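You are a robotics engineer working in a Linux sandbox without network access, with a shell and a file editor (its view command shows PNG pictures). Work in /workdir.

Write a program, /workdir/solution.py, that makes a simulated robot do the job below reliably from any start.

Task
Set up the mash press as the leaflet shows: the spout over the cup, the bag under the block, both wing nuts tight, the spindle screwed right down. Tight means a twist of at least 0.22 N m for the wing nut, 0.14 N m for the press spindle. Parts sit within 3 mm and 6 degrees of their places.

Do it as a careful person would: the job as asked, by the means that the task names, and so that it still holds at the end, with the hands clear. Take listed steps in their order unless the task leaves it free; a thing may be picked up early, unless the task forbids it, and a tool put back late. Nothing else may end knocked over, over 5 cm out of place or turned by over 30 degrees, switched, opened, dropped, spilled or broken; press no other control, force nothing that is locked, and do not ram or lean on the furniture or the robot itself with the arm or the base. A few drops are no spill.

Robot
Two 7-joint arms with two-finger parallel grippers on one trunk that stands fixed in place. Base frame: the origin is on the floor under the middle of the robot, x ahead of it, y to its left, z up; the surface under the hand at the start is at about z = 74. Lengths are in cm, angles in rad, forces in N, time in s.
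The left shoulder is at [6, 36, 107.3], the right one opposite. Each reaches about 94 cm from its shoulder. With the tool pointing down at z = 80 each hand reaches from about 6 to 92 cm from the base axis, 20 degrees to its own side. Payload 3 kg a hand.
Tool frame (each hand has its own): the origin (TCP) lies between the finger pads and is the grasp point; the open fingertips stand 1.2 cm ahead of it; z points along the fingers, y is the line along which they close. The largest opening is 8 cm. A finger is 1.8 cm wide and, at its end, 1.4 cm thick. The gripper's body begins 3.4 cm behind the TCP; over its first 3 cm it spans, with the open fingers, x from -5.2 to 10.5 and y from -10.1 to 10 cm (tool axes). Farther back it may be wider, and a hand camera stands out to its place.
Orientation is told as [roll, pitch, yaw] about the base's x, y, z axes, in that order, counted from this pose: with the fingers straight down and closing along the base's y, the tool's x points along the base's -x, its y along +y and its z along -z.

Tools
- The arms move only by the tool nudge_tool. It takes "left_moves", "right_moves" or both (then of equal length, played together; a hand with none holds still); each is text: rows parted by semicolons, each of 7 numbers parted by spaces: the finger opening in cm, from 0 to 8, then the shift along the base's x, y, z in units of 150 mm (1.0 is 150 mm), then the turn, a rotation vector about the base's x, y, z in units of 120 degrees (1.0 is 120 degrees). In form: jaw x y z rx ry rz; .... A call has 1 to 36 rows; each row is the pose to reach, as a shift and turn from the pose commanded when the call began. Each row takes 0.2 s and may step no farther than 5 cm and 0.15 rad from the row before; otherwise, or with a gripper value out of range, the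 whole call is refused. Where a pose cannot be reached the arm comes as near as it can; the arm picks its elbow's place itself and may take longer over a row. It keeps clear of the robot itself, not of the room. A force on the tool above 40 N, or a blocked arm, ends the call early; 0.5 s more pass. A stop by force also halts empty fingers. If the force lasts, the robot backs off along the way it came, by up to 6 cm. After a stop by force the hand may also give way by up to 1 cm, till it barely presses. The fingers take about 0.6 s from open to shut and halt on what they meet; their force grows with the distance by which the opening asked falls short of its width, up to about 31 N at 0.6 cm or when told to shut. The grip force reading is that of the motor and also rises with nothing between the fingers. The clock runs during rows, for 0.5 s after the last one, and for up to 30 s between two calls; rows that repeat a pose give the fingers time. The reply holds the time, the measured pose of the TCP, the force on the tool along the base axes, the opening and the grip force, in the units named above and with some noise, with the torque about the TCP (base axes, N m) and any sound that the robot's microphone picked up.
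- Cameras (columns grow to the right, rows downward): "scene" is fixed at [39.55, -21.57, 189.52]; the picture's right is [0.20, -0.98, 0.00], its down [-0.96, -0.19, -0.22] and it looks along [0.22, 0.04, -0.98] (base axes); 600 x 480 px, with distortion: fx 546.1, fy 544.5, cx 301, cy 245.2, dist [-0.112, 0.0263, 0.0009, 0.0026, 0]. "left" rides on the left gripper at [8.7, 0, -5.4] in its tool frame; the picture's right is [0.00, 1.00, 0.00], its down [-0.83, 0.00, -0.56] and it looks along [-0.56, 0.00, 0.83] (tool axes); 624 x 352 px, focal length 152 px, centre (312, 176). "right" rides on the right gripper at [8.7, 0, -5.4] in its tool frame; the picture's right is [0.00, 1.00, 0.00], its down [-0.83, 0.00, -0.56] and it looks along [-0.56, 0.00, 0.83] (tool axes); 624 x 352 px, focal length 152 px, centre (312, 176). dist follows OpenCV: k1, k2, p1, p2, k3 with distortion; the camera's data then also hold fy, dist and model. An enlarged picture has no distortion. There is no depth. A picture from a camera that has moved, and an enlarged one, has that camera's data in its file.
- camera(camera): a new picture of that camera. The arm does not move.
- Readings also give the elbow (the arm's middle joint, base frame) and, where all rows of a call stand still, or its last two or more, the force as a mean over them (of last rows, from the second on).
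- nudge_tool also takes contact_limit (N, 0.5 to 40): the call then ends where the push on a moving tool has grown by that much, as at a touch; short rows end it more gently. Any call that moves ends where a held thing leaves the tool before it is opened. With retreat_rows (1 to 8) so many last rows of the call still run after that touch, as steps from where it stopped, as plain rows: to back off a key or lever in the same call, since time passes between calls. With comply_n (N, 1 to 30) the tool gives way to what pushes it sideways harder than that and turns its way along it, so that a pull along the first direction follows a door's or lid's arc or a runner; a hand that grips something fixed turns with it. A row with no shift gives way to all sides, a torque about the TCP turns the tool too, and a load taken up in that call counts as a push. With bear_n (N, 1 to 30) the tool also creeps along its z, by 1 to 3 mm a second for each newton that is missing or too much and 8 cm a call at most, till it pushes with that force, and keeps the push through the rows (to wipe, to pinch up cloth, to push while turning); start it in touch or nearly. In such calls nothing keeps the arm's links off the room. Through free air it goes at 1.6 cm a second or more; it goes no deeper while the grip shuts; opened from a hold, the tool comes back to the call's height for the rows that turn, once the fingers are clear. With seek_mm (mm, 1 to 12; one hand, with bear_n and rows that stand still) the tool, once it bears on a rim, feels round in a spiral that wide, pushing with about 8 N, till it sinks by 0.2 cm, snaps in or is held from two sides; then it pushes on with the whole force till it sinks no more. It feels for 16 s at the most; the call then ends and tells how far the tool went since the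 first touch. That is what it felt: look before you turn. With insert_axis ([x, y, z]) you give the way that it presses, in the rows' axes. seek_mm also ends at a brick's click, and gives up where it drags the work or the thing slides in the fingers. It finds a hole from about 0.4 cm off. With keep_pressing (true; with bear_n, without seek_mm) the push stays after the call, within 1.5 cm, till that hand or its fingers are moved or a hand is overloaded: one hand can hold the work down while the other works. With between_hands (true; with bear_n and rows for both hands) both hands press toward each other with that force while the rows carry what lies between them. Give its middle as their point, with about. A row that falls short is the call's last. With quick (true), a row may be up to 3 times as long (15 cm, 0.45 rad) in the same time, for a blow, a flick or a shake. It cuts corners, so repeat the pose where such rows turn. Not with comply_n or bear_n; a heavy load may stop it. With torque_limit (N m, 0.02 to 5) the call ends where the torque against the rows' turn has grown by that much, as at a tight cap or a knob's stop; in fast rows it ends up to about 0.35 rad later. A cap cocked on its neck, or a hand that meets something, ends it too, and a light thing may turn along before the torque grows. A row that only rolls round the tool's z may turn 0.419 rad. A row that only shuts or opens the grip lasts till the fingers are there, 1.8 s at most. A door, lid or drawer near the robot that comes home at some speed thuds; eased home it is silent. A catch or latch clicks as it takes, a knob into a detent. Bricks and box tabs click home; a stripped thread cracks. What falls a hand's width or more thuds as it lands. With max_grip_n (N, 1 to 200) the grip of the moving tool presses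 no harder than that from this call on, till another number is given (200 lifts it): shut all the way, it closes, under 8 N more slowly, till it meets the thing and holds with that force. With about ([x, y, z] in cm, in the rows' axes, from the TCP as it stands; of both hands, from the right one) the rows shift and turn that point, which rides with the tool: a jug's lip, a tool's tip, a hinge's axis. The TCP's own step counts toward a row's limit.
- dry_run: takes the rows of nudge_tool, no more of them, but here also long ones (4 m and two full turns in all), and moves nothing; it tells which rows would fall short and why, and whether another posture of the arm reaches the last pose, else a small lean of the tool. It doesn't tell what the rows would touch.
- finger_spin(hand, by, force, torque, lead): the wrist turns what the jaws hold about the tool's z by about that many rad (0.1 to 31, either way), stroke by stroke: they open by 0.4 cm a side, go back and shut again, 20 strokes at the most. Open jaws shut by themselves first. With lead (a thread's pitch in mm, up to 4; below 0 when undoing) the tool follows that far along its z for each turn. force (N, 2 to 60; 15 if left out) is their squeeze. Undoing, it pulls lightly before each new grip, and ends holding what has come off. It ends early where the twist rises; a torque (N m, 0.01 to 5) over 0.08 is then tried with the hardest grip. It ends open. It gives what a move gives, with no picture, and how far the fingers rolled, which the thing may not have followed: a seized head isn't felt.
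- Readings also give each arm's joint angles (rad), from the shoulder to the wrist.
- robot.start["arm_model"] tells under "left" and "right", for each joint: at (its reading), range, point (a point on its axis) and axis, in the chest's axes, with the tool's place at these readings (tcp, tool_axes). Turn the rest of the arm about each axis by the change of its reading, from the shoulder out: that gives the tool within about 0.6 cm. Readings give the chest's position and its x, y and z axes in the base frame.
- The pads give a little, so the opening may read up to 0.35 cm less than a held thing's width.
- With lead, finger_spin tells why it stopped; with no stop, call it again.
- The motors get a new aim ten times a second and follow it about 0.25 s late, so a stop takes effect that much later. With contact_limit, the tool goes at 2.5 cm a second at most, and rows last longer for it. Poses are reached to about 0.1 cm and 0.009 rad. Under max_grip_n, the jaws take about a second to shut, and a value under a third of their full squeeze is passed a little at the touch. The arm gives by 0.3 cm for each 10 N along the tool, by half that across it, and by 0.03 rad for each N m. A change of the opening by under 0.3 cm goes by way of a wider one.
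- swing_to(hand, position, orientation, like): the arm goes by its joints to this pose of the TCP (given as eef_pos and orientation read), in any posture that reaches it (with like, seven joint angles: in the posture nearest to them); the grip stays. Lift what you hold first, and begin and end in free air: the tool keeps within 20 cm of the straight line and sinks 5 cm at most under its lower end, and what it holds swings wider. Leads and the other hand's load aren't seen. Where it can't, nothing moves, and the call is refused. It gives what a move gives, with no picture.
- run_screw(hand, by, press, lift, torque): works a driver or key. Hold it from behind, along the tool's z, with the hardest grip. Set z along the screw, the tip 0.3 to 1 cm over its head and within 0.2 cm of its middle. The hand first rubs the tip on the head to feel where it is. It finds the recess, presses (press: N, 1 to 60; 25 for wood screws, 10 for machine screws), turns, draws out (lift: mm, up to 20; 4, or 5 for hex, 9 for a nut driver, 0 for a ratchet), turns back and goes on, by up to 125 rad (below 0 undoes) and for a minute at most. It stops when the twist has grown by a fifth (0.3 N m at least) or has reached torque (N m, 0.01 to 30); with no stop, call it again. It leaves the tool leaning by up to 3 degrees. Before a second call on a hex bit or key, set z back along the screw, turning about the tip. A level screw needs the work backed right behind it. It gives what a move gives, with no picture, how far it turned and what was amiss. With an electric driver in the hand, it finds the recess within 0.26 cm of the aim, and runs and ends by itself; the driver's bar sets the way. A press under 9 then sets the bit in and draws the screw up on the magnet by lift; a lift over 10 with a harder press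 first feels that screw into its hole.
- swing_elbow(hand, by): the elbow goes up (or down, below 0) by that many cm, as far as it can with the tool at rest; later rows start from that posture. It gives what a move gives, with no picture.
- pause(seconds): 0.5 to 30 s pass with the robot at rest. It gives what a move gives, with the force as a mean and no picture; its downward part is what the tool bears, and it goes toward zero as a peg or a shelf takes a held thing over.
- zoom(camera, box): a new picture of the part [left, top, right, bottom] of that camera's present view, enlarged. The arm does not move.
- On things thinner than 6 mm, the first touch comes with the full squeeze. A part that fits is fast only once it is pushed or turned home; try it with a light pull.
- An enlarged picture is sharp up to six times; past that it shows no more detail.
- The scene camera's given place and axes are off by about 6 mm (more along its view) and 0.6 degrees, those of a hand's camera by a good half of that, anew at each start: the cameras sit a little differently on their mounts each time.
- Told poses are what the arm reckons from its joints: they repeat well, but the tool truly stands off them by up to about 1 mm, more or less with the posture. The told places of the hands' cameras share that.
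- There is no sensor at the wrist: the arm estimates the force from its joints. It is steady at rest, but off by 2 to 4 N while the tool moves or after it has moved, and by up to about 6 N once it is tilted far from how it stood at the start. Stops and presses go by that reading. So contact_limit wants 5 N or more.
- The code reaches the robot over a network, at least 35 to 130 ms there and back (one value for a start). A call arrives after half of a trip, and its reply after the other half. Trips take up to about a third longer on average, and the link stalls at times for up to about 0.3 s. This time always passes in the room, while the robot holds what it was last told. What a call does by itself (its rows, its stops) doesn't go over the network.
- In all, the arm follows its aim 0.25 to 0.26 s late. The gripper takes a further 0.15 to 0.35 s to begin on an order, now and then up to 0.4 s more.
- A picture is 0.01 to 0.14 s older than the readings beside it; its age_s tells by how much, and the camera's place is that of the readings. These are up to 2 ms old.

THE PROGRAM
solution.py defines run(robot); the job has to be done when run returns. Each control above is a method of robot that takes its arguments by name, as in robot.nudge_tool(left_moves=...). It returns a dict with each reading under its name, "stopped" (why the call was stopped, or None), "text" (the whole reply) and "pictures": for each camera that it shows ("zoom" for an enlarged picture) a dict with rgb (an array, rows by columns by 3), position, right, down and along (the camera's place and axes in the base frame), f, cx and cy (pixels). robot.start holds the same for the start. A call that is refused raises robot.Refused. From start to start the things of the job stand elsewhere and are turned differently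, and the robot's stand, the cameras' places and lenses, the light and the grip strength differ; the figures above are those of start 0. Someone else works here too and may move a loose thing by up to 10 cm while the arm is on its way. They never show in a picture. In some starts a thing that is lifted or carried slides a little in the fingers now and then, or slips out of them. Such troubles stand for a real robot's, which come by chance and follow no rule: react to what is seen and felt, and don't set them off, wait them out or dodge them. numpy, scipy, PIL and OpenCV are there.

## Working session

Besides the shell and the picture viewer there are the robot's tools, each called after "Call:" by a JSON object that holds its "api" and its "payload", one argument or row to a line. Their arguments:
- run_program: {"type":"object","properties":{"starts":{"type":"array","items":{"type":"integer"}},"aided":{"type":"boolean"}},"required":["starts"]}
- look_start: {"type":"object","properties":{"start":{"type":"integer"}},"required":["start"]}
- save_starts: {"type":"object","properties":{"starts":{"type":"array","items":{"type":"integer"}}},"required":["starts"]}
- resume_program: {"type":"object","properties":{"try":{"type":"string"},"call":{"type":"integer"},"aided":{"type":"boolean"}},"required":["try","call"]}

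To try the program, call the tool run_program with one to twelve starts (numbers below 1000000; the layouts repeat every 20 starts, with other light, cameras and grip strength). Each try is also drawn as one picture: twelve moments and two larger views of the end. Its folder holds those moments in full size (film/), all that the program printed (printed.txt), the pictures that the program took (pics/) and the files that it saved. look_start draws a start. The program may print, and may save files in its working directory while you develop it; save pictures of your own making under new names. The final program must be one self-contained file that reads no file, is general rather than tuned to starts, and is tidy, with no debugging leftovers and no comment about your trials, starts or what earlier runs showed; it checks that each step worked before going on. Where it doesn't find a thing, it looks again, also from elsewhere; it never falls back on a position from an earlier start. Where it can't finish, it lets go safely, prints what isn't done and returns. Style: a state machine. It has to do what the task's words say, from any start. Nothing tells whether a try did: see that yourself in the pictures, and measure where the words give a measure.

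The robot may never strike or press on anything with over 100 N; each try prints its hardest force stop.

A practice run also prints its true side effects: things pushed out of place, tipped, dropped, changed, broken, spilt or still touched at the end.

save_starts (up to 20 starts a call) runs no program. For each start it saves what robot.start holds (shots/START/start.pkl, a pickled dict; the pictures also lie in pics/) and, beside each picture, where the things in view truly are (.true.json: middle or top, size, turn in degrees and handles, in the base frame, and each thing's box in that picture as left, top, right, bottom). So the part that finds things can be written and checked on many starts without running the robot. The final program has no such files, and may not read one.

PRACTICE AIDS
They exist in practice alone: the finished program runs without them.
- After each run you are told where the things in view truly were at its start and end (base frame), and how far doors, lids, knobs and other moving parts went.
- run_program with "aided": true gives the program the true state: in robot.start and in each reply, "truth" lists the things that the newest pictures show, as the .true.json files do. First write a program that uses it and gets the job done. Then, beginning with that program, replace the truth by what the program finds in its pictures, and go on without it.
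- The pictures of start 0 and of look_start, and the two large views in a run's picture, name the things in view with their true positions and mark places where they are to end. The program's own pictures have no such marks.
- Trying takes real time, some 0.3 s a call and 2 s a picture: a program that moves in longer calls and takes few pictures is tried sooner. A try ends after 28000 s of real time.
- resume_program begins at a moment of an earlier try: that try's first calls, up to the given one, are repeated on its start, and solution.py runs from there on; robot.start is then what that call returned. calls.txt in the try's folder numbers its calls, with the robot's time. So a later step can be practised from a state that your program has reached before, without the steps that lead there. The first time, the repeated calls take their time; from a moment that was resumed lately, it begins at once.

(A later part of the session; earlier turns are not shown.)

```bash
cd /workdir && cat src/70_job.py
```

```text
# ------------------------------------------------------------------------------------- the job

class State(Enum):
    """Each state names the method of Job that works it."""
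    SURVEY = "survey"           # overlook the whole table
    CHOOSE = "choose"           # take up the leaflet's next step
    SEARCH = "search"           # look round where the part was last
    EXAMINE = "examine"         # look closely at a part that has fallen over
    PLAN = "plan"
    APPROACH = "approach"
    GRIP = "grip"
    CARRY = "carry"
    SET_DOWN = "set_down"       # on the table, to be gripped anew
    SEAT = "seat"
    INSPECT = "inspect"
    SCREW = "screw"
    FINISH = "finish"
    END = None


# Stances from which the hands overlook the table: x, y, yaw, pitch.
TOURS = {
    "left": [(50, 14, 0.0, 0.25), (72, 8, -0.3, 0.0), (64, 14, -1.57, 0.1), (66, 10, -3.0, 0.2)],
    "right": [(50, -32, 0.0, 0.25), (66, -66, -0.2, 0.0), (76, -46, 0.0, 0.0), (74, -18, 0.3, 0.1),
              (64, -28, 1.57, 0.0), (72, -38, 3.0, 0.15), (62, -22, -1.3, 0.0)],
}
# Where to aim beside a seat after one miss, after two, and so on.
ASIDE = [(0.0, 0.0)] + [(radius * np.cos(angle), radius * np.sin(angle))
                        for radius in (0.13, 0.28) for angle in np.arange(6) * PI / 3]
SAGS = (0.0, 0.5, 1.0)      # how far down in the fingers to look for a part that was carried
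TRUST = 0.6                 # the weight given to a sideways slide or a turn that one picture shows
FOUR_SIDES = (np.arange(4) - 1) * PI / 2
MAX_SETBACKS = 12
TOUCH = 7.0


class Job:
    """The state machine: each state is a method that returns the next state."""

    def __init__(self, robot):
        self.link = Link(robot)
        self.hands = self.right, self.left = Hand(self.link, "right"), Hand(self.link, "left")
        self.scene = Scene()
        self.part = self.step = None
        self.tours = 0

    def run(self):
        state = State.SURVEY
        while state is not State.END:
            state = getattr(self, state.value)()

    def setback(self, why, state):
        """Goes on in that state, unless this part has had its share of trouble."""
        print(f"{self.part.name}: {why}")
        self.part.setbacks += 1
        return state if self.part.setbacks <= MAX_SETBACKS else State.FINISH

    def withdraw(self, hand, x, y):
        """Takes the empty hand to a place high over its own side."""
        goal = stance_at(x, -y * hand.sign, TABLE + 38)
        if not hand.is_at(goal, 2.0):
            here = hand.stance
            path = self.scene.known() and Planner(self.scene).path(hand, goal)
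            hand.move(*path or [shifted(here, z=max(goal[2] - here[2], 0)), goal])

    def untwist(self, hand):
        """A shoulder that has wound up is brought back before it meets the end of its range."""
        if abs(hand.reading("joint angles")[0]) > 1.9:
            self.withdraw(hand, 56, 36)
            hand.unwind()

    def park(self, hand):
        self.untwist(hand)
        self.withdraw(hand, 34, 50)

    def travel(self, hand, goal, held=None):
        """Takes the hand to the goal over all that is on the table; tells whether it got there."""
        self.park(self.right if hand is self.left else self.left)
        if held is None:
            self.untwist(hand)
        hand.lift_elbow()
        path = Planner(self.scene, None if held is None else self.part).path(hand, goal, held)
        if not path or hand.move(*path[:-1]):
            return False
        if not hand.is_at(goal):
            hand.lift_elbow()
            hand.move(goal)
        return hand.is_at(goal)

    def look_round(self, hand, place, height, points=None, turns=(-0.5, 1.1), back=0.0):
        """Pictures from several sides, with the hand that high up and that far back from the place."""
        yaws, views = hand.bearing(place) + hand.sign * np.array(turns), []
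        if abs(yaws[0] - hand.stance[3]) > abs(yaws[-1] - hand.stance[3]):
            yaws = yaws[::-1]
        for yaw in yaws:
            reach = (place - yawed(yaw) @ pose(back))[:2, 3] - hand.shoulder[:2]
            x, y = hand.shoulder[:2] + unit(reach) * np.clip(np.linalg.norm(reach), 30, 74)
            if self.travel(hand, stance_at(x, y, TABLE + height, yaw)):
                views.append(hand.look(points))
        return views

    def tour(self, hand):
        """Pictures of the hand's side of the table; each tour takes them from other places."""
        x0, y0, z0, yaw0 = ((0, 0, 32, 0.0), (-4, 5, 33, 0.3), (-3, -5, 35, -0.3))[self.tours % 3]
        views = []
        for x, y, yaw, pitch in TOURS[hand.side]:
            hand.move(stance_at(x + x0, y + y0, TABLE + z0, yaw + yaw0, pitch), step=4.8)
            views.append(hand.look())
        if hand.white is None:
            hand.white = table_grey(views)
        return views

    def gauge_press(self, views):
        """Measures the press from all round, and by it how the cameras sit on the hands."""
        press = self.scene.press
        for slack in (0.8, 0.5):
            press.place = refine(views[self.right], press.kind, press.place, (), slack, mount_of=self.right)
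        close = self.look_round(self.right, press.place, STUD_TIP + 7, carry(press.place, press.kind.skin),
                                FOUR_SIDES)
        press.place = refine(views[self.right] + close, press.kind, press.place, (), 0.2, mount_of=self.right)
        for slack in (0.8, 0.5):
            refine(views[self.left], press.kind, press.place, (), slack, FIXED, mount_of=self.left)

    def survey(self):
        """Finds all that is not yet seated."""
        views = {}
        for hand, other in ((self.left, self.right), (self.right, self.left)):
            self.park(other)
            if self.scene.known():
                self.park(hand)
            views[hand] = self.tour(hand)
        self.tours += 1
        if self.scene.press.place is None:
            if not self.scene.find(self.scene.press, views[self.right]):
                return State.SURVEY if self.tours < 3 else State.FINISH
            self.gauge_press(views)
        for part in self.scene.parts:
            if not part.done:
                part.place = None
        self.scene.find_all(views[self.right] + views[self.left])
        return State.CHOOSE

    def choose(self):
        self.part = next((part for part in self.scene.parts if not part.done), None)
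        if self.part is None:
            return State.FINISH
        if self.part.place is None:
            print(f"{self.part.name}: not found on the table")
            return State.INSPECT
        return State.PLAN if self.part.kind.rests(self.part.place) else State.EXAMINE

    def locate(self, close):
        """Looks for the part from four sides of where it was last known to be."""
        part = self.part
        middle = carry(part.place, part.kind.skin).mean(axis=0)
        frame = middle + (part.kind.size / 2 + 2) * np.vstack([np.eye(3), -np.eye(3)]) if close else None
        on_press = np.linalg.norm(middle[:2] - self.scene.press.place[:2, 3]) < 10
        height, back = (31, 5) if on_press and not close else (24 if close else 27, 10)
        views = self.look_round(self.left if middle[1] > 8 else self.right, pose(*middle), height, frame,
                                FOUR_SIDES, back)
        return len(views) > 1 and self.scene.find(part, views, LIKELY if close else SURE, CLEAR)

    def search(self):
        if not self.locate(close=False):
            return State.SURVEY
        return State.PLAN if self.part.kind.rests(self.part.place) else State.EXAMINE

    def examine(self):
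        """Takes close pictures of a part that has fallen, to tell exactly how it lies."""
        return State.PLAN if self.locate(close=True) else self.setback("cannot make it out", State.SURVEY)

    def plan(self):
        self.step = Planner(self.scene, self.part).plan(self.hands)
        return State.APPROACH if self.step else self.setback("no way to grip it", State.SURVEY)

    def approach(self):
        """Takes the open hand over the part, and looks whether and where exactly it lies."""
        part, step, hand = self.part, self.step, self.step.hand
        hand.jaw = step.hold.opening
        if not self.travel(hand, shifted(step.grasp, z=HOVER)):
            part.failures.append(tool_pose(step.grasp))
            return self.setback("could not get over it", State.SEARCH)
        views, others = [hand.look(carry(part.place, part.kind.halo_and_skin))], self.scene.solids(part)
        place = refine(views, part.kind, part.place, others, 0.8)
        if belief(views, part.kind, place, others) < LIKELY:
            return self.setback("it is not where it was", State.SEARCH)
        step.grasp = stance_of(place @ inverse(part.place) @ tool_pose(step.grasp), step.grasp[3])
        part.place = place
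        if np.isinf(Planner(self.scene, part).grasp_cost(step, place)):
            part.failures.append(tool_pose(step.grasp))
            return self.setback("no room for the fingers", State.PLAN)
        return State.GRIP

    def in_fingers(self, expected, sags=(0.0,), around=np.zeros((0, 3))):
        """The held part's pose in the tool frame by its outline, and the picture that shows it."""
        part, hand, others = self.part, self.step.hand, self.scene.solids(self.part)
        part.place = hand.tool @ expected
        view = hand.look(np.vstack([carry(part.place, part.kind.halo_and_skin), around]))
        fits = {sag: refine([view], part.kind, pose(z=-sag) @ part.place, others, 0.3, IN_FINGERS, hand.tool)
                for sag in sags}
        sag = max(sags, key=lambda sag: edge_match([view], part.kind, fits[sag], others) - 0.1 * sag)
        return inverse(hand.tool) @ fits[sag], view

    def grip(self):
        """Lowers the fingers round the part, shuts them and notes how it looks in them."""
        part, step, hand = self.part, self.step, self.step.hand
        hand.lift_elbow()
        if not hand.move(shifted(step.grasp, z=HOVER - 0.5), shifted(step.grasp, z=2.5), contact_limit=TOUCH):
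            hand.move(step.grasp, step=0.3, contact_limit=TOUCH)
        if hand.is_at(step.grasp):
            hand.set_jaw(0.0, max_grip_n=step.hold.force)
            if hand.holds(step.hold):
                step.seen, _ = self.in_fingers(step.held)
                return State.CARRY
            hand.set_jaw(step.hold.opening)
        part.failures.append(tool_pose(step.grasp))
        hand.move(shifted(hand.aim, z=HOVER))
        return self.setback("could not grip it", State.SEARCH)

    def carry(self):
        part, step, hand = self.part, self.step, self.step.hand
        height = part.mouth - part.drop + 2.5 if step.seats else 2.0
        arrived = self.travel(hand, shifted(step.release, z=height), step.held)
        if not hand.holds(step.hold):
            return self.lost()
        if not arrived:
            return self.put_back("could not carry it over")
        return State.SEAT if step.seats else State.SET_DOWN

    def lost(self):
        """A part that slips out over its seat may have fallen into it."""
        part, hand = self.part, self.step.hand
        part.place = pose(*(hand.tool @ self.step.held)[:2, 3], TABLE)
        hand.set_jaw(self.step.hold.opening)
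        over_seat = np.linalg.norm((part.place - self.scene.seat_of(part))[:2, 3]) < 3
        return self.setback("it slipped from the fingers", State.INSPECT if over_seat else State.SEARCH)

    def put_back(self, why):
        """Sends the held part back to where it was taken; failing that, it goes down right here."""
        step = self.step
        print(f"{self.part.name}: {why}")
        self.part.failures.append(tool_pose(step.grasp))
        if step.release is step.grasp:
            step.release = np.r_[step.hand.stance[:2], step.grasp[2], step.hand.stance[3:]]
            return State.SET_DOWN
        step.release, step.seats = step.grasp, False
        return State.CARRY

    def let_go(self, back=0.0):
        """Opens the fingers and draws them up, and that far back along themselves."""
        hand = self.step.hand
        hand.set_jaw(self.step.hold.opening)
        self.part.place = hand.tool @ self.step.held
        hand.move(shifted(hand.aim, *1.5 * UP - back * hand.tool[:3, 2]), step=0.75)

    def set_down(self):
        hand = self.step.hand
        hand.lift_elbow()
        hand.move(shifted(self.step.release, z=-0.2), step=0.3, contact_limit=TOUCH)
        self.let_go(back=2.0)
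        return self.setback("set down to be gripped anew", State.SEARCH)

    def sight(self):
        """The held part's pose in the tool frame, as it may have slid; measures a loose guide anew."""
        part, step, guide = self.part, self.step, self.part.guide
        if guide is self.scene.press:
            seen, _ = self.in_fingers(step.seen, SAGS)
        else:
            seen, view = self.in_fingers(step.seen, SAGS, carry(guide.place, guide.kind.skin))
            guide.place = refine([view], guide.kind, guide.place, self.scene.solids(guide), 0.2, SLIDING)
        tool = step.hand.tool
        slide = tool @ seen @ inverse(tool @ step.seen)
        points = carry(tool @ step.held, part.kind.skin)
        shifts = carry(slide, points) - points
        if np.linalg.norm(shifts, axis=1).max() < 0.55 and shifts[:, 2].mean() > -0.2:
            return step.held
        turn = turned_about(points.mean(axis=0), TRUST * Rotation.from_matrix(slide[:3, :3]).as_rotvec())
        return inverse(tool) @ pose(*shifts.mean(axis=0) * (TRUST, TRUST, 1)) @ turn @ tool @ step.held

    def seat(self):
        """Lowers the held part home by touch; after a miss it rises to aim a little aside."""
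        part, step, hand = self.part, self.step, self.step.hand
        hand.lift_elbow()
        held, seat = self.sight(), self.scene.seat_of(part)
        turn = yaw_of(inverse(seat) @ hand.tool @ held)
        turn -= wrap(turn, part.kind.period) if part.keyed else 0.0
        goal = shifted(stance_of(seat @ yawed(turn) @ inverse(held), hand.stance[3]), *ASIDE[step.misses])
        hand.move(shifted(goal, z=part.mouth + 1.6))
        hand.move(shifted(goal, z=part.mouth + 0.7), step=0.25, contact_limit=TOUCH)
        hand.move(shifted(goal, z=part.drop - part.press_on), step=0.25, contact_limit=TOUCH)
        caught = goal[2] + part.caught
        if part.thread and hand.stance[2] > caught and hand.holds(step.hold) and hand.feel_in():
            caught += 0.3
        if hand.stance[2] < caught and hand.holds(step.hold):
            self.let_go()
            return State.INSPECT
        if hand.holds(step.hold):
            hand.move(np.r_[hand.aim[:2], goal[2] + part.mouth + 2.0, hand.aim[3:]], step=0.6)
        if not hand.holds(step.hold):
            return self.lost()
        step.misses += 1
        tries = 3 if part.thread else len(ASIDE)
        return State.SEAT if step.misses < tries else self.put_back("it does not go in")

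    def inspect(self):
        """Looks whether the part sits in its seat, and for a screw, how far down it is."""
        part, kind = self.part, self.part.kind
        seat, others = self.scene.seat_of(part), self.scene.solids(part)
        rises = spaced(0.0, part.mouth, 0.6)
        points = np.vstack([carry(seat @ pose(z=rise), kind.halo_and_skin) for rise in rises])
        views = self.look_round(self.right, seat, max(points[:, 2].max() - TABLE, STUD_TIP + 1) + 3, points)
        yaws = [0.0] if part.keyed else kind.yaws(seat)
        place = likeliest(views, kind, [seat @ yawed(yaw, z=rise) for yaw, rise in product(yaws, rises)],
                          others, 0.15)
        if part.name == "pan":
            place = by_accent(views, kind, place, others)
        if part.name != "bag":      # in the barrel it shows no edges that could be measured
            place = refine(views, kind, place, others, 0.4, IN_SEAT)
        if min(belief(views, kind, place, others), edge_match(views, kind, place, others)) < LIKELY:
            return self.setback("it is not in its seat", State.SURVEY if part.place is None else State.SEARCH)
        error = inverse(seat) @ place
        part.place = place if kind.period else place @ yawed(-yaw_of(place))
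        if part.thread and error[2, 3] < part.caught:
            if not part.tight:
                return State.SCREW
            if error[2, 3] > 0.35:
                part.tight = False
                return self.setback("it is not right down", State.SCREW)
        elif (np.hypot(*error[:2, 3]) > 0.3 or error[2, 3] > 0.35 or tilt_of(error) > 0.07
              or part.keyed and abs(yaw_of(error)) > 0.07):
            return self.setback("it sits askew", State.PLAN)
        part.done = True
        return State.CHOOSE

    def screw(self):
        """Turns the part by half turns, gripping anew for each, till it is tight."""
        part, hand, thread = self.part, self.right, self.part.thread
        lowest_grip = self.scene.seat_of(part) @ thread.hold.frame
        grip = part.place @ thread.hold.frame
        last, floor = hand.bearing(grip) - 0.7, lowest_grip[2, 3]
        stance = stance_at(*lowest_grip[:2, 3], np.clip(grip[2, 3], floor, floor + part.drop),
                           last + (yaw_of(grip) + PI / 2 - last) % PI)
        hand.jaw = thread.hold.opening
        if (not self.travel(hand, shifted(stance, z=4))
                or hand.move(shifted(stance, z=1), contact_limit=TOUCH)
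                or hand.move(stance, step=0.25, contact_limit=TOUCH)):
            return self.setback("could not get the fingers round it", State.INSPECT)
        for _ in range(24):
            if stance[3] < last + 0.3:
                hand.set_jaw(thread.hold.opening)
                stance[3] += PI
                hand.roll_to(stance)
            hand.set_jaw(0.0, max_grip_n=thread.hold.force)
            if not hand.holds(thread.hold):
                break
            stance[2:4] = max(stance[2] - thread.pitch * (stance[3] - last) / (2 * PI), floor), last
            if hand.roll_to(stance, torque_limit=0.3):
                stance[3] = hand.aim[3]
                part.tight = self.tighten(stance, thread.torque)
                if part.tight:
                    break
        hand.set_jaw(thread.hold.opening)
        hand.move(shifted(hand.aim, z=4))
        return State.INSPECT if part.tight else self.setback("it did not get tight", State.INSPECT)

    def tighten(self, stance, torque):
        """Turns the stance on in small steps till the twist is there; tells whether it came."""
        for _ in range(15):
            if self.right.twist() > torque:
                return True
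            stance[3] -= 0.06
            self.right.roll_to(stance)
        return False

    def finish(self):
        for hand in self.hands:
            self.park(hand)
        left = [part.name for part in self.scene.parts if not part.done]
        print("Not done: " + ", ".join(left) if left else "The press is set up.")
        return State.END


def run(robot):
    Job(robot).run()
```

```bash
cd /workdir && cat src/00_head.py src/10_geometry.py src/25_things.py
```

```text
"""Sets up the mash press: cup, pan, barrel, bag, block, beam, two wing nuts, spindle.

The hand cameras find the parts by colour and outline. The right hand builds the press; a part
that it cannot take directly is first set down nearer by either hand. Lengths are in cm, angles
in rad, forces in N, torques in N m. Poses are 4 x 4 matrices in the base frame.
"""
from dataclasses import dataclass, field, replace
from enum import Enum
from functools import lru_cache
from itertools import product

import cv2
import numpy as np
from scipy import ndimage
from scipy.spatial import ConvexHull, cKDTree
from scipy.spatial.transform import Rotation

TABLE = 74.0
PI = np.pi
UP = np.array([0.0, 0.0, 1.0])


# ------------------------------------------------------------------------------------ geometry

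def pose(x=0.0, y=0.0, z=0.0, turn=(0.0, 0.0, 0.0)):
    """A pose from a place and a rotation vector."""
    matrix = np.eye(4)
    matrix[:3, :3] = cv2.Rodrigues(np.array(turn, float))[0]
    matrix[:3, 3] = x, y, z
    return matrix


def yawed(yaw, x=0.0, y=0.0, z=0.0):
    return pose(x, y, z, (0.0, 0.0, yaw))


def inverse(matrix):
    return np.linalg.inv(matrix)


def carry(matrix, points):
    return np.asarray(points) @ matrix[:3, :3].T + matrix[:3, 3]


def carry_each(matrices, points):
    return points @ matrices[:, :3, :3].transpose(0, 2, 1) + matrices[:, None, :3, 3]


def turned_about(point, turn):
    return pose(*point, turn) @ pose(*-np.asarray(point))


def unit(vectors):
    return vectors / (np.linalg.norm(vectors, axis=-1, keepdims=True) + 1e-9)


def cross(a, b):
    return np.array([a[1] * b[2] - a[2] * b[1], a[2] * b[0] - a[0] * b[2], a[0] * b[1] - a[1] * b[0]])


def wrap(angle, period=2 * PI):
    return (angle + period / 2) % period - period / 2


def yaw_of(matrix):
    return np.arctan2(matrix[1, 0], matrix[0, 0])


def tilt_of(matrix):
    return np.arccos(np.clip(matrix[..., 2, 2], -1, 1))


FINGERS_DOWN = np.diag([-1.0, 1.0, -1.0, 1.0])


def stance_at(x, y, z, yaw=0.0, pitch=0.0):
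    """A stance is a tool pose as (x, y, z, yaw, lean about x, lean about y).

    Its yaw is not wrapped, as the wrist is not. A pitch leans it about the line of closing.
    """
    return np.array([x, y, z, yaw, -pitch * np.sin(yaw), pitch * np.cos(yaw)])


def tool_pose(stance):
    return pose(*stance[:3], (*stance[4:], 0.0)) @ yawed(stance[3]) @ FINGERS_DOWN


def stance_of(tool, near_yaw):
    """The stance of a tool pose, with the yaw that lies nearest to near_yaw."""
    turned = tool @ FINGERS_DOWN
    yaw = np.arctan2(turned[1, 0] - turned[0, 1], turned[0, 0] + turned[1, 1])
    lean = unit(np.array([-turned[1, 2], turned[0, 2]])) * tilt_of(turned)
    return np.array([*tool[:3, 3], near_yaw + wrap(yaw - near_yaw), *lean])


def lean_of(stance):
    return np.hypot(*stance[4:])


def between(stances, step, turn):
    """Stances along straight lines through the given ones, at most step and turn apart."""
    rows = []
    for start, goal in zip(stances, stances[1:]):
        change = goal - start
        count = max(np.linalg.norm(change[:3]) / step, (abs(change[3]) + lean_of(change)) / turn, 1)
        rows += [start + change * share for share in spaced(0, 1, 1 / count)[1:]]
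    return rows


def shifted(stance, x=0.0, y=0.0, z=0.0, yaw=0.0):
    return stance + (x, y, z, yaw, 0.0, 0.0)


def spaced(low, high, step):
    return np.linspace(low, high, max(2, int(np.ceil(abs(high - low) / step - 1e-6)) + 1))


def centred(low, high, step):
    """Middles of equal pieces of a stretch, none longer than step."""
    ends = spaced(low, high, step)
    return (ends[1:] + ends[:-1]) / 2


# -------------------------------------------------------------------------------------- things
# Each thing has its origin at the middle of its foot and stands as it does in the finished
# press, whose cup lies towards -x and whose posts stand along y.

BED = 4.5
SHOULDER = 16.0
STUD_TIP = 19.55
POST = 7.8
RING = -10.0

PRESS = [
    box((-6.4, 6.4), (-10.0, 10.0), (0.6, BED), "walnut"),
    box((-6.4, 6.4), (-12.1, 12.1), (0.0, 0.6), "walnut"),
    box((-13.5, -6.4), (-3.9, 3.9), (0.0, 0.6), "walnut"),
    Tube(2.7, (0.6, 1.1), None, pose(RING), wall=0.45),
    *[Tube(0.35, (BED, 5.2), None, pose(x, y)) for x, y in product((-4.2, 4.2), repeat=2)],
    *[Tube(0.8, (BED, SHOULDER), None, pose(y=y)) for y in (-POST, POST)],
    *[Tube(0.4, (SHOULDER, STUD_TIP), None, pose(y=y)) for y in (-POST, POST)],
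]
CUP = [Tube((2.1, 2.4), (0.0, 3.6), "blue", wall=0.2), Tube(2.0, (0.0, 0.25), "blue")]
PAN = [
    Tube(5.5, (0.0, 1.75), "white", wall=0.36),
    Tube(5.55, (1.75, 2.0), "navy", wall=0.46),
    Tube(5.2, (0.0, 0.3), "white"),
    Tube(2.89, (0.3, 1.0), "white"),
    Tube(0.55, (5.4, 8.9), "white", pose(z=0.83, turn=(0, -PI / 2, 0))),
]
BARREL = [Tube(3.5, (0.0, 6.5), "steel", wall=0.3)]
BAG = [Tube((2.35, 2.85), (0.0, 0.9), "cream"), Tube(2.85, (0.9, 3.9), "cream"),
       Tube((2.85, 2.55), (3.9, 5.1), "cream")]
BLOCK = [Tube(3.1, (0.0, 2.1), "pine"), Tube(1.4, (2.1, 3.5), "brass")]
BEAM = [
    box((-1.8, 1.8), (-9.8, 9.8), (0.0, 2.0), "pine"),
    Tube(1.5, (2.0, 2.8), "brass", wall=0.8),
    *[Tube(0.45, (2.0, 2.01), None, pose(y=y)) for y in (-POST, POST)],
]
WING = [(0.75, 0.2), (1.35, 0.45), (2.1, 1.7), (1.95, 2.35), (1.35, 2.35), (0.75, 1.2)]
NUT = [
    Tube(0.95, (0.0, 1.2), "brass", wall=0.5),
    *[Prism(WING, (-0.18, 0.18), "brass", yawed(yaw) @ pose(turn=(PI / 2, 0, 0))) for yaw in (0, PI)],
]
SPINDLE = [Tube(0.5, (0.1, 3.2), "steel"), Tube(0.58, (3.2, 8.42), "steel"),
           Tube(2.37, (8.42, 9.98), "red")]

LEAFLET = [Prism([(0.0, 0.0), (15.2, 0.0), (15.2, 26.4)], (-21.0, 21.0), "paper",
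                 pose(turn=(PI / 2, 0, 0)))]
HOLDER = [box((-3.5, 3.5), (-3.5, 3.5), (0.0, 3.6), "pine")]
STONES = [[Tube(5.2, (0.0, 2.6), colour, wall=2.2), Tube(1.1, (0.0, 5.0))]
          for colour in ("chalk", "clay")]


def gripper(opening):
    """The hand in its tool frame: two fingers of three pieces each, then its body and camera."""
    finger = (0.0, 1.4, (-0.5, 1.2)), (0.2, 2.1, (-1.6, -0.5)), (0.8, 2.6, (-3.4, -1.6))
    return [
        *[box((-0.9, 0.9), sorted(side * (opening / 2 + y) for y in (inner, outer)), zs)
          for side, (inner, outer, zs) in product((-1, 1), finger)],
        box((-2.2, 2.2), (-10.2, 10.2), (-6.0, -3.4)),
        box((-3.2, 3.2), (-10.2, 10.2), (-10.4, -6.0)),
        box((-5.2, -2.9), (-1.6, 1.6), (-8.2, -3.8)),
        box((3.2, 9.0), (-1.3, 1.3), (-10.4, -7.0)),
        box((7.0, 10.9), (-1.3, 1.3), (-8.1, -4.5)),
    ]


@dataclass(eq=False)
class Hold:
    """A way to grip a thing: the pads close along the x of this frame, at its origin."""
    frame: np.ndarray
    width: float
    opening: float
    force: float = 200.0
    seats: bool = True          # whether the thing can go to its seat in this hold
    skews: tuple = (0.0,)       # turns of the fingers that the thing follows as they shut
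    back: float = 0.0           # how far the pads stay short of the origin
    floor: float = 0.0          # the height above the table that the fingertips stay over
    by_tips: bool = False       # whether it lies so low that the pads' corners take it, closing level
    risk: float = 0.0

    def __post_init__(self):
        self.gripper = gripper(self.opening)


def all_round(height, *figures, **options):
    return [Hold(yawed(yaw, z=height), *figures, **options) for yaw in np.arange(12) * PI / 12]


def end_to_end(height, length, y=0.0, **options):
    """A hold that closes along the thing's z, for when it lies on its side."""
    return Hold(pose(y=y, z=height, turn=(0, PI / 2, 0)), length, min(length + 2.2, 8.0),
                seats=False, risk=0.4, **options)


# How far a thing may shift along and turn about x, y and z while its outline is fitted.
FIXED = (0.0, 0.0, 0.0, 0.0, 0.0, 0.0)
SLIDING = (3.0, 3.0, 0.0, 0.0, 0.0, 0.0)
ON_TABLE = (3.0, 3.0, 0.0, 0.0, 0.0, 1.0)
IN_FINGERS = (0.3, 0.1, 0.3, 0.05, 0.15, 0.05)
IN_SEAT = (0.5, 0.5, 0.5, 0.05, 0.05, 0.3)
LOOSE = (1.0, 1.0, 1.0, 0.3, 0.3, 0.3)


@dataclass
class Accent:
    """A thin line on a thing that tells apart poses in which its body looks much the same."""
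    points: np.ndarray
    tone: int                   # the one in which it exceeds what is beside it
    width: float
    alike: np.ndarray


SPOUT = Accent(np.outer(spaced(6.0, 8.6, 0.2), (-1, 0, 0)) + 0.9 * UP, 2, 0.3,
               np.array([yawed(yaw) for yaw in centred(-PI, PI, 0.015)]))
STRING = Accent(Tube.circle(2.85, 3.9, 0.5)[0], 0, 0.15, np.array([
    turned_about(2.55 * UP, tilt * np.array([np.cos(way), np.sin(way), 0.0]))
    for tilt in centred(0, PI, 0.07) for way in centred(0, 2 * PI, 0.07 / np.sin(tilt))]))


@dataclass
class Kind:
    """A kind of thing: its shape, what it is found by and how it is held."""
    pieces: list
    mark: object                # a piece whose colour stands out
    period: float = 0.0         # the turn about its z within which it is looked for; 0 if round
    holds: list = ()
    tints: tuple = ()           # all the colours by which it differs from the table
    accent: Accent = None
    rest: np.ndarray = field(default_factory=pose)      # how it lies on the table
    fallen: list = ()           # further ways to lie, where its silhouettes hardly tell them apart

    def __post_init__(self):
        self.size = max(2 * piece.half.max() for piece in self.pieces)
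        self.skin, self.colours = skin(self.pieces, min(self.size / 9, 1.2))
        self.cloud = np.concatenate([skin(self.pieces, 0.6)[0],
                                     outline(placed(self.pieces), np.full(3, 99.0), 0.4)[0]])
        self.marked = [self.mark, *(piece for piece in self.pieces if piece.colour == self.mark.colour)]
        step = max(self.size / 14, 0.25)
        runs = map(spaced, self.skin.min(axis=0) - 1, self.skin.max(axis=0) + 1, [step] * 3)
        around = np.array(list(product(*runs)))
        gaps = distance(placed(self.marked), around)
        self.halo = around[(gaps > 0.35) & (gaps < 0.35 + step)]
        self.halo_and_skin = np.vstack([self.halo, self.skin])

    def period_at(self, place):
        return self.period if abs(place[2, 2]) > 0.995 else 2 * PI

    def yaws(self, place):
        """The turns about the vertical to try for a thing that is tilted like this place."""
        period = self.period_at(place)
        return centred(-period / 2, period / 2, min(0.2, 1.2 / self.size)) if period else [0.0]

    def tipped(self, place):
        """By how much it is tilted from the way in which it rests."""
        return tilt_of(place) - tilt_of(self.rest)

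    def rests(self, place):
        return abs(self.tipped(place)) < 0.13 and abs(place[2, 3] - TABLE - self.rest[2, 3]) < 0.45

    def settled(self, place):
        """A measured pose with a round thing's x made level, and made to rest if it all but does."""
        if not self.period:
            place = place @ yawed(np.arctan2(-place[2, 0], place[2, 1]))
        return yawed(yaw_of(place), *place[:2, 3], TABLE) @ self.rest if self.rests(place) else place


KINDS = {
    "press": Kind(PRESS, box((-6.4, 6.4), (-10.0, 10.0), (BED - 0.6, BED), "walnut"), 2 * PI),
    "leaflet": Kind(LEAFLET, box((0.0, 0.9), (-21.0, 21.0), (0.0, 0.6), "paper"), 0.4),
    "new stone": Kind(STONES[0], STONES[0][0]),
    "old stone": Kind(STONES[1], STONES[1][0]),
    "holder": Kind(HOLDER, HOLDER[0], PI / 2),
    "cup": Kind(CUP, Tube(2.2, (2.0, 3.6), "blue"), 0, [
        *all_round(2.7, 4.64, 6.4, 12),
        *all_round(1.5, 4.45, 6.4, 12, seats=False, risk=0.1),
        end_to_end(1.8, 3.6, force=12, back=1.8)], ("blue",)),
    "pan": Kind(PAN, PAN[1], 2 * PI, [
        Hold(yawed(yaw) @ pose(-5.32, z=1.8), 0.38, 1.5, risk=0.15 * abs(yaw))
        for yaw in spaced(-PI, PI, PI / 9)[1:] if abs(yaw) > 0.1], ("bright", "cream", "navy"), SPOUT),
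    "barrel": Kind(BARREL, Tube(3.0, (6.0, 6.5), "dark"), 0, [
        *all_round(5.6, 7.0, 8.0),
        *all_round(3.8, 7.0, 8.0, seats=False, back=0.6, risk=0.1),
        end_to_end(3.25, 6.5, back=3.0)], ("pierced",),
        fallen=[yawed(yaw) @ pose(0, 3.25, 3.5, (PI / 2, 0, 0)) for yaw in centred(0, PI, 0.35)]),
    "bag": Kind(BAG, Tube(2.7, (4.0, 5.2), "cream"), 0, [
        *all_round(4.4, 5.6, 7.6, 6),
        *all_round(3.0, 5.6, 7.6, 6, seats=False, back=0.3, risk=0.1),
        end_to_end(2.55, 5.1, force=6, back=1.0)], ("cream",), STRING),
    "block": Kind(BLOCK, Tube(3.1, (1.6, 2.1), "pine"), 0, [
        *all_round(3.55, 2.73, 4.5, floor=2.1),
        *all_round(1.4, 6.15, 7.6, seats=False, back=0.4),
        end_to_end(1.75, 3.5, back=0.8)], ("pine", "brass"), fallen=[pose(z=3.5, turn=(PI, 0, 0))]),
    "beam": Kind(BEAM, BEAM[0], PI, [
        Hold(pose(z=1.6), 3.57, 5.4),
        *[Hold(pose(y=y, z=1.6), 3.57, 5.4, seats=False, risk=0.1 * abs(y) - 0.3)
          for y in (-8.8, -6.0, -3.5, 3.5, 6.0, 8.8)],
        *[end_to_end(1.0, 2.0, y, back=0.6) for y in (-6.0, -3.0, 3.0, 6.0)]], ("pine", "brass")),
    "nut": Kind(NUT, Tube(0.95, (0.6, 1.4), "brass"), PI, [
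        Hold(yawed(PI / 2, z=1.5), 1.8, 3.8),
        *[Hold(yawed(PI / 2 + yaw, z=1.5), 1.8, 4.4, seats=False) for yaw in (-0.4, 0.4)],
        Hold(pose(z=1.8), 4.1, 5.8, seats=False, skews=(0.0, -0.15, 0.15), floor=-0.2, by_tips=True),
        end_to_end(0.8, 1.5)], ("brass",)),
    "spindle": Kind(SPINDLE, SPINDLE[2], 0, [
        Hold(pose(z=9.2), 4.55, 6.8),
        *[Hold(yawed(spin, z=9.2), 4.55, 6.4, seats=False, skews=(0.0, -0.2, 0.2), risk=0.3)
          for spin in np.arange(1, 10) * PI / 10],
        *[Hold(yawed(spin, z=z), 1.25, 3.2, seats=False, skews=(0.0, -0.3, 0.3, -0.55, 0.55))
          for z, spin in product((2.2, 4.2, 6.2), (0.0, -0.3, 0.3))],
        *[end_to_end(9.2, 1.56, skews=(0.0, -0.3, 0.3), back=back) for back in (2.0, 2.4)]],
        ("red",), rest=pose(z=0.63, turn=(np.radians(80), 0, 0))),
}
```

```bash
cd /workdir && ls runs | tail -20; ls runs/048*111*; cat runs/048*111*/printed.txt | head -120
```

```text
047_start29
047_start30
047_start33
047_start34
047_start38
048_start100
048_start101
048_start102
048_start104
048_start105
048_start106
048_start111
048_start112
049_start105
049_start111
049_start48
049_start51
049_start57
049_start63
049_start66
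calls.txt
film
film.png
pics
printed.txt
solution.py
spindle: set down to be gripped anew
The press is set up.
```

```bash
cd /workdir && sed -n 170,215p src/25_things.py; cat src/50_scene.py; cat src/40_arm.py
```

```text
    "old stone": Kind(STONES[1], STONES[1][0]),
    "holder": Kind(HOLDER, HOLDER[0], PI / 2),
    "cup": Kind(CUP, Tube(2.2, (2.0, 3.6), "blue"), 0, [
        *all_round(2.7, 4.64, 6.4, 12),
        *all_round(1.5, 4.45, 6.4, 12, seats=False, risk=0.1),
        end_to_end(1.8, 3.6, force=12, back=1.8)], ("blue",)),
    "pan": Kind(PAN, PAN[1], 2 * PI, [
        Hold(yawed(yaw) @ pose(-5.32, z=1.8), 0.38, 1.5, risk=0.15 * abs(yaw))
        for yaw in spaced(-PI, PI, PI / 9)[1:] if abs(yaw) > 0.1], ("bright", "cream", "navy"), SPOUT),
    "barrel": Kind(BARREL, Tube(3.0, (6.0, 6.5), "dark"), 0, [
        *all_round(5.6, 7.0, 8.0),
        *all_round(3.8, 7.0, 8.0, seats=False, back=0.6, risk=0.1),
        end_to_end(3.25, 6.5, back=3.0)], ("pierced",),
        fallen=[yawed(yaw) @ pose(0, 3.25, 3.5, (PI / 2, 0, 0)) for yaw in centred(0, PI, 0.35)]),
    "bag": Kind(BAG, Tube(2.7, (4.0, 5.2), "cream"), 0, [
        *all_round(4.4, 5.6, 7.6, 6),
        *all_round(3.0, 5.6, 7.6, 6, seats=False, back=0.3, risk=0.1),
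        end_to_end(2.55, 5.1, force=6, back=1.0)], ("cream",), STRING),
    "block": Kind(BLOCK, Tube(3.1, (1.6, 2.1), "pine"), 0, [
        *all_round(3.55, 2.73, 4.5, floor=2.1),
        *all_round(1.4, 6.15, 7.6, seats=False, back=0.4),
        end_to_end(1.75, 3.5, back=0.8)], ("pine", "brass"), fallen=[pose(z=3.5, turn=(PI, 0, 0))]),
    "beam": Kind(BEAM, BEAM[0], PI, [
        Hold(pose(z=1.6), 3.57, 5.4),
        *[Hold(pose(y=y, z=1.6), 3.57, 5.4, seats=False, risk=0.1 * abs(y) - 0.3)
          for y in (-8.8, -6.0, -3.5, 3.5, 6.0, 8.8)],
        *[end_to_end(1.0, 2.0, y, back=0.6) for y in (-6.0, -3.0, 3.0, 6.0)]], ("pine", "brass")),
    "nut": Kind(NUT, Tube(0.95, (0.6, 1.4), "brass"), PI, [
        Hold(yawed(PI / 2, z=1.5), 1.8, 3.8),
        *[Hold(yawed(PI / 2 + yaw, z=1.5), 1.8, 4.4, seats=False) for yaw in (-0.4, 0.4)],
        Hold(pose(z=1.8), 4.1, 5.8, seats=False, skews=(0.0, -0.15, 0.15), floor=-0.2, by_tips=True),
        end_to_end(0.8, 1.5)], ("brass",)),
    "spindle": Kind(SPINDLE, SPINDLE[2], 0, [
        Hold(pose(z=9.2), 4.55, 6.8),
        *[Hold(yawed(spin, z=9.2), 4.55, 6.4, seats=False, skews=(0.0, -0.2, 0.2), risk=0.3)
          for spin in np.arange(1, 10) * PI / 10],
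        *[Hold(yawed(spin, z=z), 1.25, 3.2, seats=False, skews=(0.0, -0.3, 0.3, -0.55, 0.55))
          for z, spin in product((2.2, 4.2, 6.2), (0.0, -0.3, 0.3))],
        *[end_to_end(9.2, 1.56, skews=(0.0, -0.3, 0.3), back=back) for back in (2.0, 2.4)]],
        ("red",), rest=pose(z=0.63, turn=(np.radians(80), 0, 0))),
}


# --------------------------------------------------------------------------------------- scene

CLEAR = 0.68    # the belief that leaves no doubt about how a thing lies,
SURE = 0.5      # that which it takes to find one,
LIKELY = 0.35   # and that which confirms one where it is expected


@dataclass
class Thread:
    """How a part is screwed down."""
    pitch: float
    torque: float               # the reading to stop at, well above what counts as tight
    hold: Hold


NUT_THREAD = Thread(0.125, 0.6, Hold(yawed(PI / 2, z=1.6), 1.8, 5.5))
SPINDLE_THREAD = Thread(0.3, 0.45, Hold(pose(z=9.5), 4.55, 6.2, 20))


@dataclass(eq=False)
class Thing:
    """Something on the table. A part of the press also has a seat, in the press's frame."""
    name: str
    seat: np.ndarray = None
    guide: "Thing" = None       # what it is centred on
    mouth: float = 0.0          # this far above its seat it enters its guide
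    caught: float = 0.0         # from this far above its seat it slides home by itself
    drop: float = 0.0           # this far above its seat it is let go at the latest
    thread: Thread = None
    place: np.ndarray = None
    tight: bool = False
    done: bool = False
    setbacks: int = 0
    failures: list = field(default_factory=list)    # tool poses that came to nothing

    @property
    def kind(self):
        return KINDS[self.name]

    @property
    def keyed(self):
        """Whether it matters how it is turned in its seat."""
        return self.name in ("pan", "beam")

    @property
    def press_on(self):
        return 0.0 if self.name == "bag" else 0.3


class Scene:
    """All that is known to stand on the table."""

    def __init__(self):
        press = self.press = Thing("press", np.eye(4))
        barrel = Thing("barrel", pose(z=4.95), press, 0.6, 0.35)
        self.parts = [
            Thing("cup", pose(RING, z=0.6), press, 0.5, 0.3),
            Thing("pan", pose(z=BED), press, 0.7, 0.4),
            barrel,
            Thing("bag", pose(z=5.4), press, 6.1, 4.0, 3.4),
            Thing("block", pose(z=10.65), barrel, 0.85, 0.5),
            Thing("beam", pose(z=SHOULDER), press, 3.6, 3.25),
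            *[Thing("nut", pose(y=y, z=18.0), press, 1.6, 1.2, 0.7, NUT_THREAD) for y in (-POST, POST)],
            Thing("spindle", pose(z=14.2), press, 4.6, 2.0, 1.2, SPINDLE_THREAD),
        ]
        others = [Thing(name) for name in ("leaflet", "leaflet", "new stone", "old stone", "holder")]
        self.things = [self.press, *others, *self.parts]

    def seat_of(self, part):
        """Where the part is to end: as in the leaflet, but centred on its guide as that stands."""
        nominal = self.press.place @ part.guide.seat
        return pose(*(part.guide.place - nominal)[:2, 3]) @ self.press.place @ part.seat

    def known(self, *but):
        return [thing for thing in self.things if thing not in but and thing.place is not None]

    def solids(self, *but):
        return [solid for thing in self.known(*but) for solid in placed(thing.kind.pieces, thing.place)]

    def cloud(self, *but):
        return np.concatenate([carry(thing.place, thing.kind.cloud) for thing in self.known(*but)])

    def find(self, thing, views, least=SURE, enough=0.0):
        """Looks for the thing at rest and, unless the belief in that is enough, lying in any way."""
        others, best = self.solids(thing), least
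        kind, former, thing.place = thing.kind, thing.place, None
        for finds, doubt in (search(views, kind, others), 0.0), (hunt(views, kind, others, former), 0.04):
            for merit, place in finds:
                overlap = np.mean(distance(others, carry(place, kind.skin)) < 0.1)
                in_range = thing.seat is None or place[1, 3] > MILL_SIDE
                if merit - doubt > best and overlap < 0.25 and in_range:
                    best, thing.place = merit - doubt, kind.settled(place)
            if best > enough:
                break
        return thing.place is not None

    def find_all(self, views):
        """Large things go first, as they explain what would pass for small ones."""
        for thing in sorted(self.things, key=lambda thing: -thing.kind.size):
            if thing.place is None:
                self.find(thing, views)
        for part in self.parts:
            if part.place is None:
                self.find(part, views, enough=SURE)


# ---------------------------------------------------------------------------------------- arms

UPPER_ARM, FOREARM, FOREARM_KINK = 32.66, 39.28, 0.211
WRIST_BACK, WRIST_ASIDE, WRIST_MIDDLE = 20.7, 8.8, 0.785
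ACROSS = 24.0           # how far a hand may go over to the side where the other one is parked
GIRTHS = np.array([4.6, 4.8, 4.8, 5.2, 5.6, 6.1, 5.6, 5.8, 6.5])


class Link:
    """The robot and its newest readings."""

    def __init__(self, robot):
        self.robot, self.reply = robot, robot.start

    def call(self, control, **arguments):
        try:
            self.reply = getattr(self.robot, control)(**arguments)
        except self.robot.Refused as refusal:
            print(f"{control} was refused: {refusal}")
            self.reply = dict(self.reply, stopped="refused")
        return self.reply


class Hand:
    """One arm with its gripper and camera."""

    def __init__(self, link, side):
        self.link, self.side = link, side
        self.sign = 1 if side == "right" else -1
        start = link.robot.start
        self.shoulder = np.add(start["arm_model"][side]["point"][0], start["chest position"])
        self.jaw = min(8.0, self.width)
        self.aim = self.stance          # the stance last commanded, from which rows are counted
        self.mount = np.eye(4)
        self.white = None
        self.lens = View(start["pictures"][side], self)

    def reading(self, name):
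        return np.array(self.link.reply[f"{self.side}_{name}"], float)

    @property
    def width(self):
        return float(self.reading("gripper_width"))

    @property
    def tool(self):
        turn = Rotation.from_euler("xyz", self.reading("orientation")).as_rotvec()
        return pose(*self.reading("eef_pos"), turn) @ FINGERS_DOWN

    @property
    def stance(self):
        tool = self.tool
        return stance_of(tool, self.bearing(tool) - self.sign * self.reading("joint angles")[6])

    def bearing(self, tool):
        return np.arctan2(*(tool[:3, 3] - self.shoulder)[1::-1])

    def stance_for(self, tool):
        """The stance of a tool pose whose yaw lies well within the wrist's range."""
        return stance_of(tool, self.bearing(tool) + WRIST_MIDDLE * self.sign)

    def posture(self, stance):
        """With the elbow up: the joints' ease (below 0: out of range), and the middles of GIRTHS."""
        tool = tool_pose(stance)
        fingers = tool[:3, 2]
        back = tool[:3, 3] - WRIST_BACK * fingers
        hinge = unit(cross(UP, back - self.shoulder))
        for _ in range(4):
            outward = unit(cross(fingers, hinge))
            wrist = back - WRIST_ASIDE * outward
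            reach = np.linalg.norm(wrist - self.shoulder)
            ahead = (wrist - self.shoulder) / reach
            left = unit(cross(UP, ahead))
            cosine = (FOREARM ** 2 + reach ** 2 - UPPER_ARM ** 2) / (2 * FOREARM * reach)
            dip = np.arccos(min(cosine, 1.0)) + FOREARM_KINK
            forearm = np.cos(dip) * ahead - np.sin(dip) * cross(ahead, left)
            normal = cross(forearm, fingers)
            hinge = unit(0.3 * hinge + 0.7 * unit(normal * np.sign(normal @ left) + 0.02 * left))
        twist = np.arccos(min(hinge @ left, 1.0))
        bend = np.arctan2(normal @ hinge, forearm @ fingers)
        roll = stance[3] - self.bearing(tool)
        roll += wrap(np.arctan2(-tool[:3, 0] @ hinge, -tool[:3, 0] @ outward) - roll)
        ease = min((UPPER_ARM + FOREARM - reach) / 6, (reach - 23) / 8, bend + 0.4, 1.1 - twist,
                   2.75 - abs(roll - WRIST_MIDDLE * self.sign), (ACROSS - self.sign * stance[1]) / 6)
        links = [wrist - length * forearm + aside * hinge
                 for length, aside in ((0, 0), (0, 4), (0, 8), (8, 7), (16, 4), (24, 0))]
        return ease, np.array([back + 6 * fingers, back, (back + wrist) / 2, *links])

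    def play(self, stances, **options):
        """Sends the stances as rows, in as many calls as it takes; tells why it stopped early."""
        for first in range(0, len(stances), 36):
            start, rows = tool_pose(self.aim), []
            for stance in stances[first:first + 36]:
                goal = tool_pose(stance)
                turn = Rotation.from_matrix(goal[:3, :3] @ start[:3, :3].T).as_rotvec()
                row = [self.jaw, *(goal - start)[:3, 3] / 15.0, *turn / np.radians(120)]
                rows.append(" ".join(f"{value:.5f}" for value in row))
            reply = self.link.call("nudge_tool", **{f"{self.side}_moves": ";".join(rows)}, **options)
            self.aim = self.stance if reply["stopped"] else stance.copy()
            if reply["stopped"]:
                return reply["stopped"]
        return None

    def move(self, *stances, step=4.0, **options):
        """Goes through the stances in straight lines, then corrects its aim by where it got to."""
        stopped = self.play(between([self.aim, *stances], step, 0.13) + [stances[-1]], **options)
        self.aim += (self.stance - self.aim) * (0.3 if self.is_at(self.aim, 0.5) else 1.0)
        return stopped

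    def feel_in(self):
        """Bears down and feels round in a spiral; tells whether the held thing sank into place."""
        stopped = self.play([self.aim] * 3, bear_n=8, seek_mm=7, insert_axis=[0, 0, -1])
        self.aim = self.stance
        return "sank" in (stopped or "")

    def lift_elbow(self):
        """Brings the elbow back over the line from shoulder to wrist, as posture() takes it to be."""
        tool = self.tool
        sideways = unit(cross(UP, carry(tool, -WRIST_BACK * UP) - self.shoulder))
        if abs((self.reading("elbow") - self.shoulder) @ sideways) > 2.5:
            self.link.call("swing_elbow", hand=self.side, by=20)

    def unwind(self):
        """Turns the shoulder back to the middle of its range; the upper arm is to stand upright."""
        self.link.call("swing_to", hand=self.side, position=self.reading("eef_pos").tolist(),
                       orientation=self.reading("orientation").tolist(), like=[0, 0, 0, 2.1, 0, 1.2, 0])
        self.aim = self.stance

    def is_at(self, stance, within=0.3):
        error = self.stance - stance
        return np.linalg.norm(error[:3]) < within and np.abs(error[3:]).max() < 0.04

    def set_jaw(self, jaw, **options):
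        self.jaw = jaw
        self.play([self.aim], **options)

    def holds(self, hold):
        if self.link.reply.get("stopped"):      # the fingers may still be closing on nothing
            self.link.call("pause", seconds=1.0)
        return abs(self.width - hold.width) < min(0.55, 0.6 * hold.width)

    def roll_to(self, stance, **options):
        """Turns the upright tool about its own axis, which may go in longer steps."""
        return self.play(between([self.aim, stance], 1.0, 0.35), **options)

    def twist(self):
        """The torque with which a gripped screw resists tightening, as a mean of readings at rest."""
        readings = [self.reading("ft_torque")[2]]
        while len(readings) < 4 and np.mean(readings) > 0.3:
            self.link.call("pause", seconds=0.5)
            readings.append(self.reading("ft_torque")[2])
        return np.mean(readings)

    def look(self, points=None):
        """A picture, enlarged so that it just holds the points; without points, a wide one."""
        size = np.array(self.lens.rgb.shape[1::-1])
        middle, share = size * (0.5, 0.3125), 0.625
        if points is not None:
            pixels = self.lens.project(carry(self.lens.tool @ inverse(self.tool), points)).clip(0, size)
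            low, high = pixels.min(axis=0), pixels.max(axis=0)
            share = np.clip(((high - low + 24) / size).max(), 0.25, 1.0)
            middle = ((low + high) / 2).clip(size * share / 2, size * (1 - share / 2))
        corners = np.rint([middle - size * share / 2, middle + size * share / 2])
        reply = self.link.robot.zoom(camera=self.side, box=[int(value) for value in corners.ravel()])
        return View(reply["pictures"]["zoom"], self)
```

```bash
cd /workdir && sed -n 120,145p runs/048_start111/calls.txt | cut -c1-220; ls runs/048_start111/pics | tr '\n' ' ' | cut -c1-3000
```

```text
120 228.2 s nudge_tool
121 230.7 s nudge_tool
122 232.4 s nudge_tool
123 232.4 s zoom
124 237.7 s nudge_tool
125 237.7 s zoom
126 238.8 s nudge_tool
127 240.4 s nudge_tool
128 242.7 s nudge_tool
129 244.3 s pause
130 245.4 s nudge_tool
131 246.6 s nudge_tool
132 248.6 s nudge_tool
133 248.6 s zoom
134 252.2 s nudge_tool
135 252.3 s zoom
136 256.8 s nudge_tool
137 257.8 s nudge_tool
138 257.9 s zoom
139 260.2 s nudge_tool
140 262.7 s nudge_tool
141 264.4 s nudge_tool
142 264.4 s zoom
143 268.9 s nudge_tool
144 269.0 s zoom
145 270.1 s nudge_tool
000_left.json 000_left.png 000_right.json 000_right.png 000_scene.json 000_scene.png 003_zoom.json 003_zoom.png 006_zoom.json 006_zoom.png 008_zoom.json 008_zoom.png 011_zoom.json 011_zoom.png 015_zoom.json 015_zoom.png 017_zoom.json 017_zoom.png 020_zoom.json 020_zoom.png 022_zoom.json 022_zoom.png 025_zoom.json 025_zoom.png 027_zoom.json 027_zoom.png 030_zoom.json 030_zoom.png 033_zoom.json 033_zoom.png 035_zoom.json 035_zoom.png 038_zoom.json 038_zoom.png 041_zoom.json 041_zoom.png 048_zoom.json 048_zoom.png 054_zoom.json 054_zoom.png 058_zoom.json 058_zoom.png 067_zoom.json 067_zoom.png 070_zoom.json 070_zoom.png 074_zoom.json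 074_zoom.png 080_zoom.json 080_zoom.png 084_zoom.json 084_zoom.png 094_zoom.json 094_zoom.png 096_zoom.json 096_zoom.png 100_zoom.json 100_zoom.png 104_zoom.json 104_zoom.png 108_zoom.json 108_zoom.png 117_zoom.json 117_zoom.png 119_zoom.json 119_zoom.png 123_zoom.json 123_zoom.png 127_zoom.json 127_zoom.png 130_zoom.json 130_zoom.png 137_zoom.json 137_zoom.png 140_zoom.json 140_zoom.png 143_zoom.json 143_zoom.png 147_zoom.json 147_zoom.png 150_zoom.json 150_zoom.png 158_zoom.json 158_zoom.png 161_zoom.json 161_zoom.png 164_zoom.json 164_zoom.png 168_zoom.json 168_zoom.png 171_zoom.json 171_zoom.png 179_zoom.json 179_zoom.png 182_zoom.json 182_zoom.png 185_zoom.json 185_zoom.png 189_zoom.json 189_zoom.png 192_zoom.json 192_zoom.png 201_zoom.json 201_zoom.png 203_zoom.json 203_zoom.png 298_zoom.json 298_zoom.png 300_zoom.json 300_zoom.png 304_zoom.json 304_zoom.png 310_zoom.json 310_zoom.png 313_zoom.json 313_zoom.png 323_zoom.json 323_zoom.png 325_zoom.json 325_zoom.png 409_zoom.json 409_zoom.png 411_zoom.json 411_zoom.png 414_zoom.json 414_zoom.png 419_zoom.json 419_zoom.png 427_zoom.json 427_zoom.png 429_zoom.json 429_zoom.png 432_zoom.json 432_zoom.png 434_zoom.json 434_zoom.png 439_zoom.json 439_zoom.png 444_zoom.json 444_zoom.png 448_zoom.json 448_zoom.png 456_zoom.json 456_zoom.png 459_zoom.json 459_zoom.png 506_zoom.json 506_zoom.png 508_zoom.json 508_zoom.png 
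```

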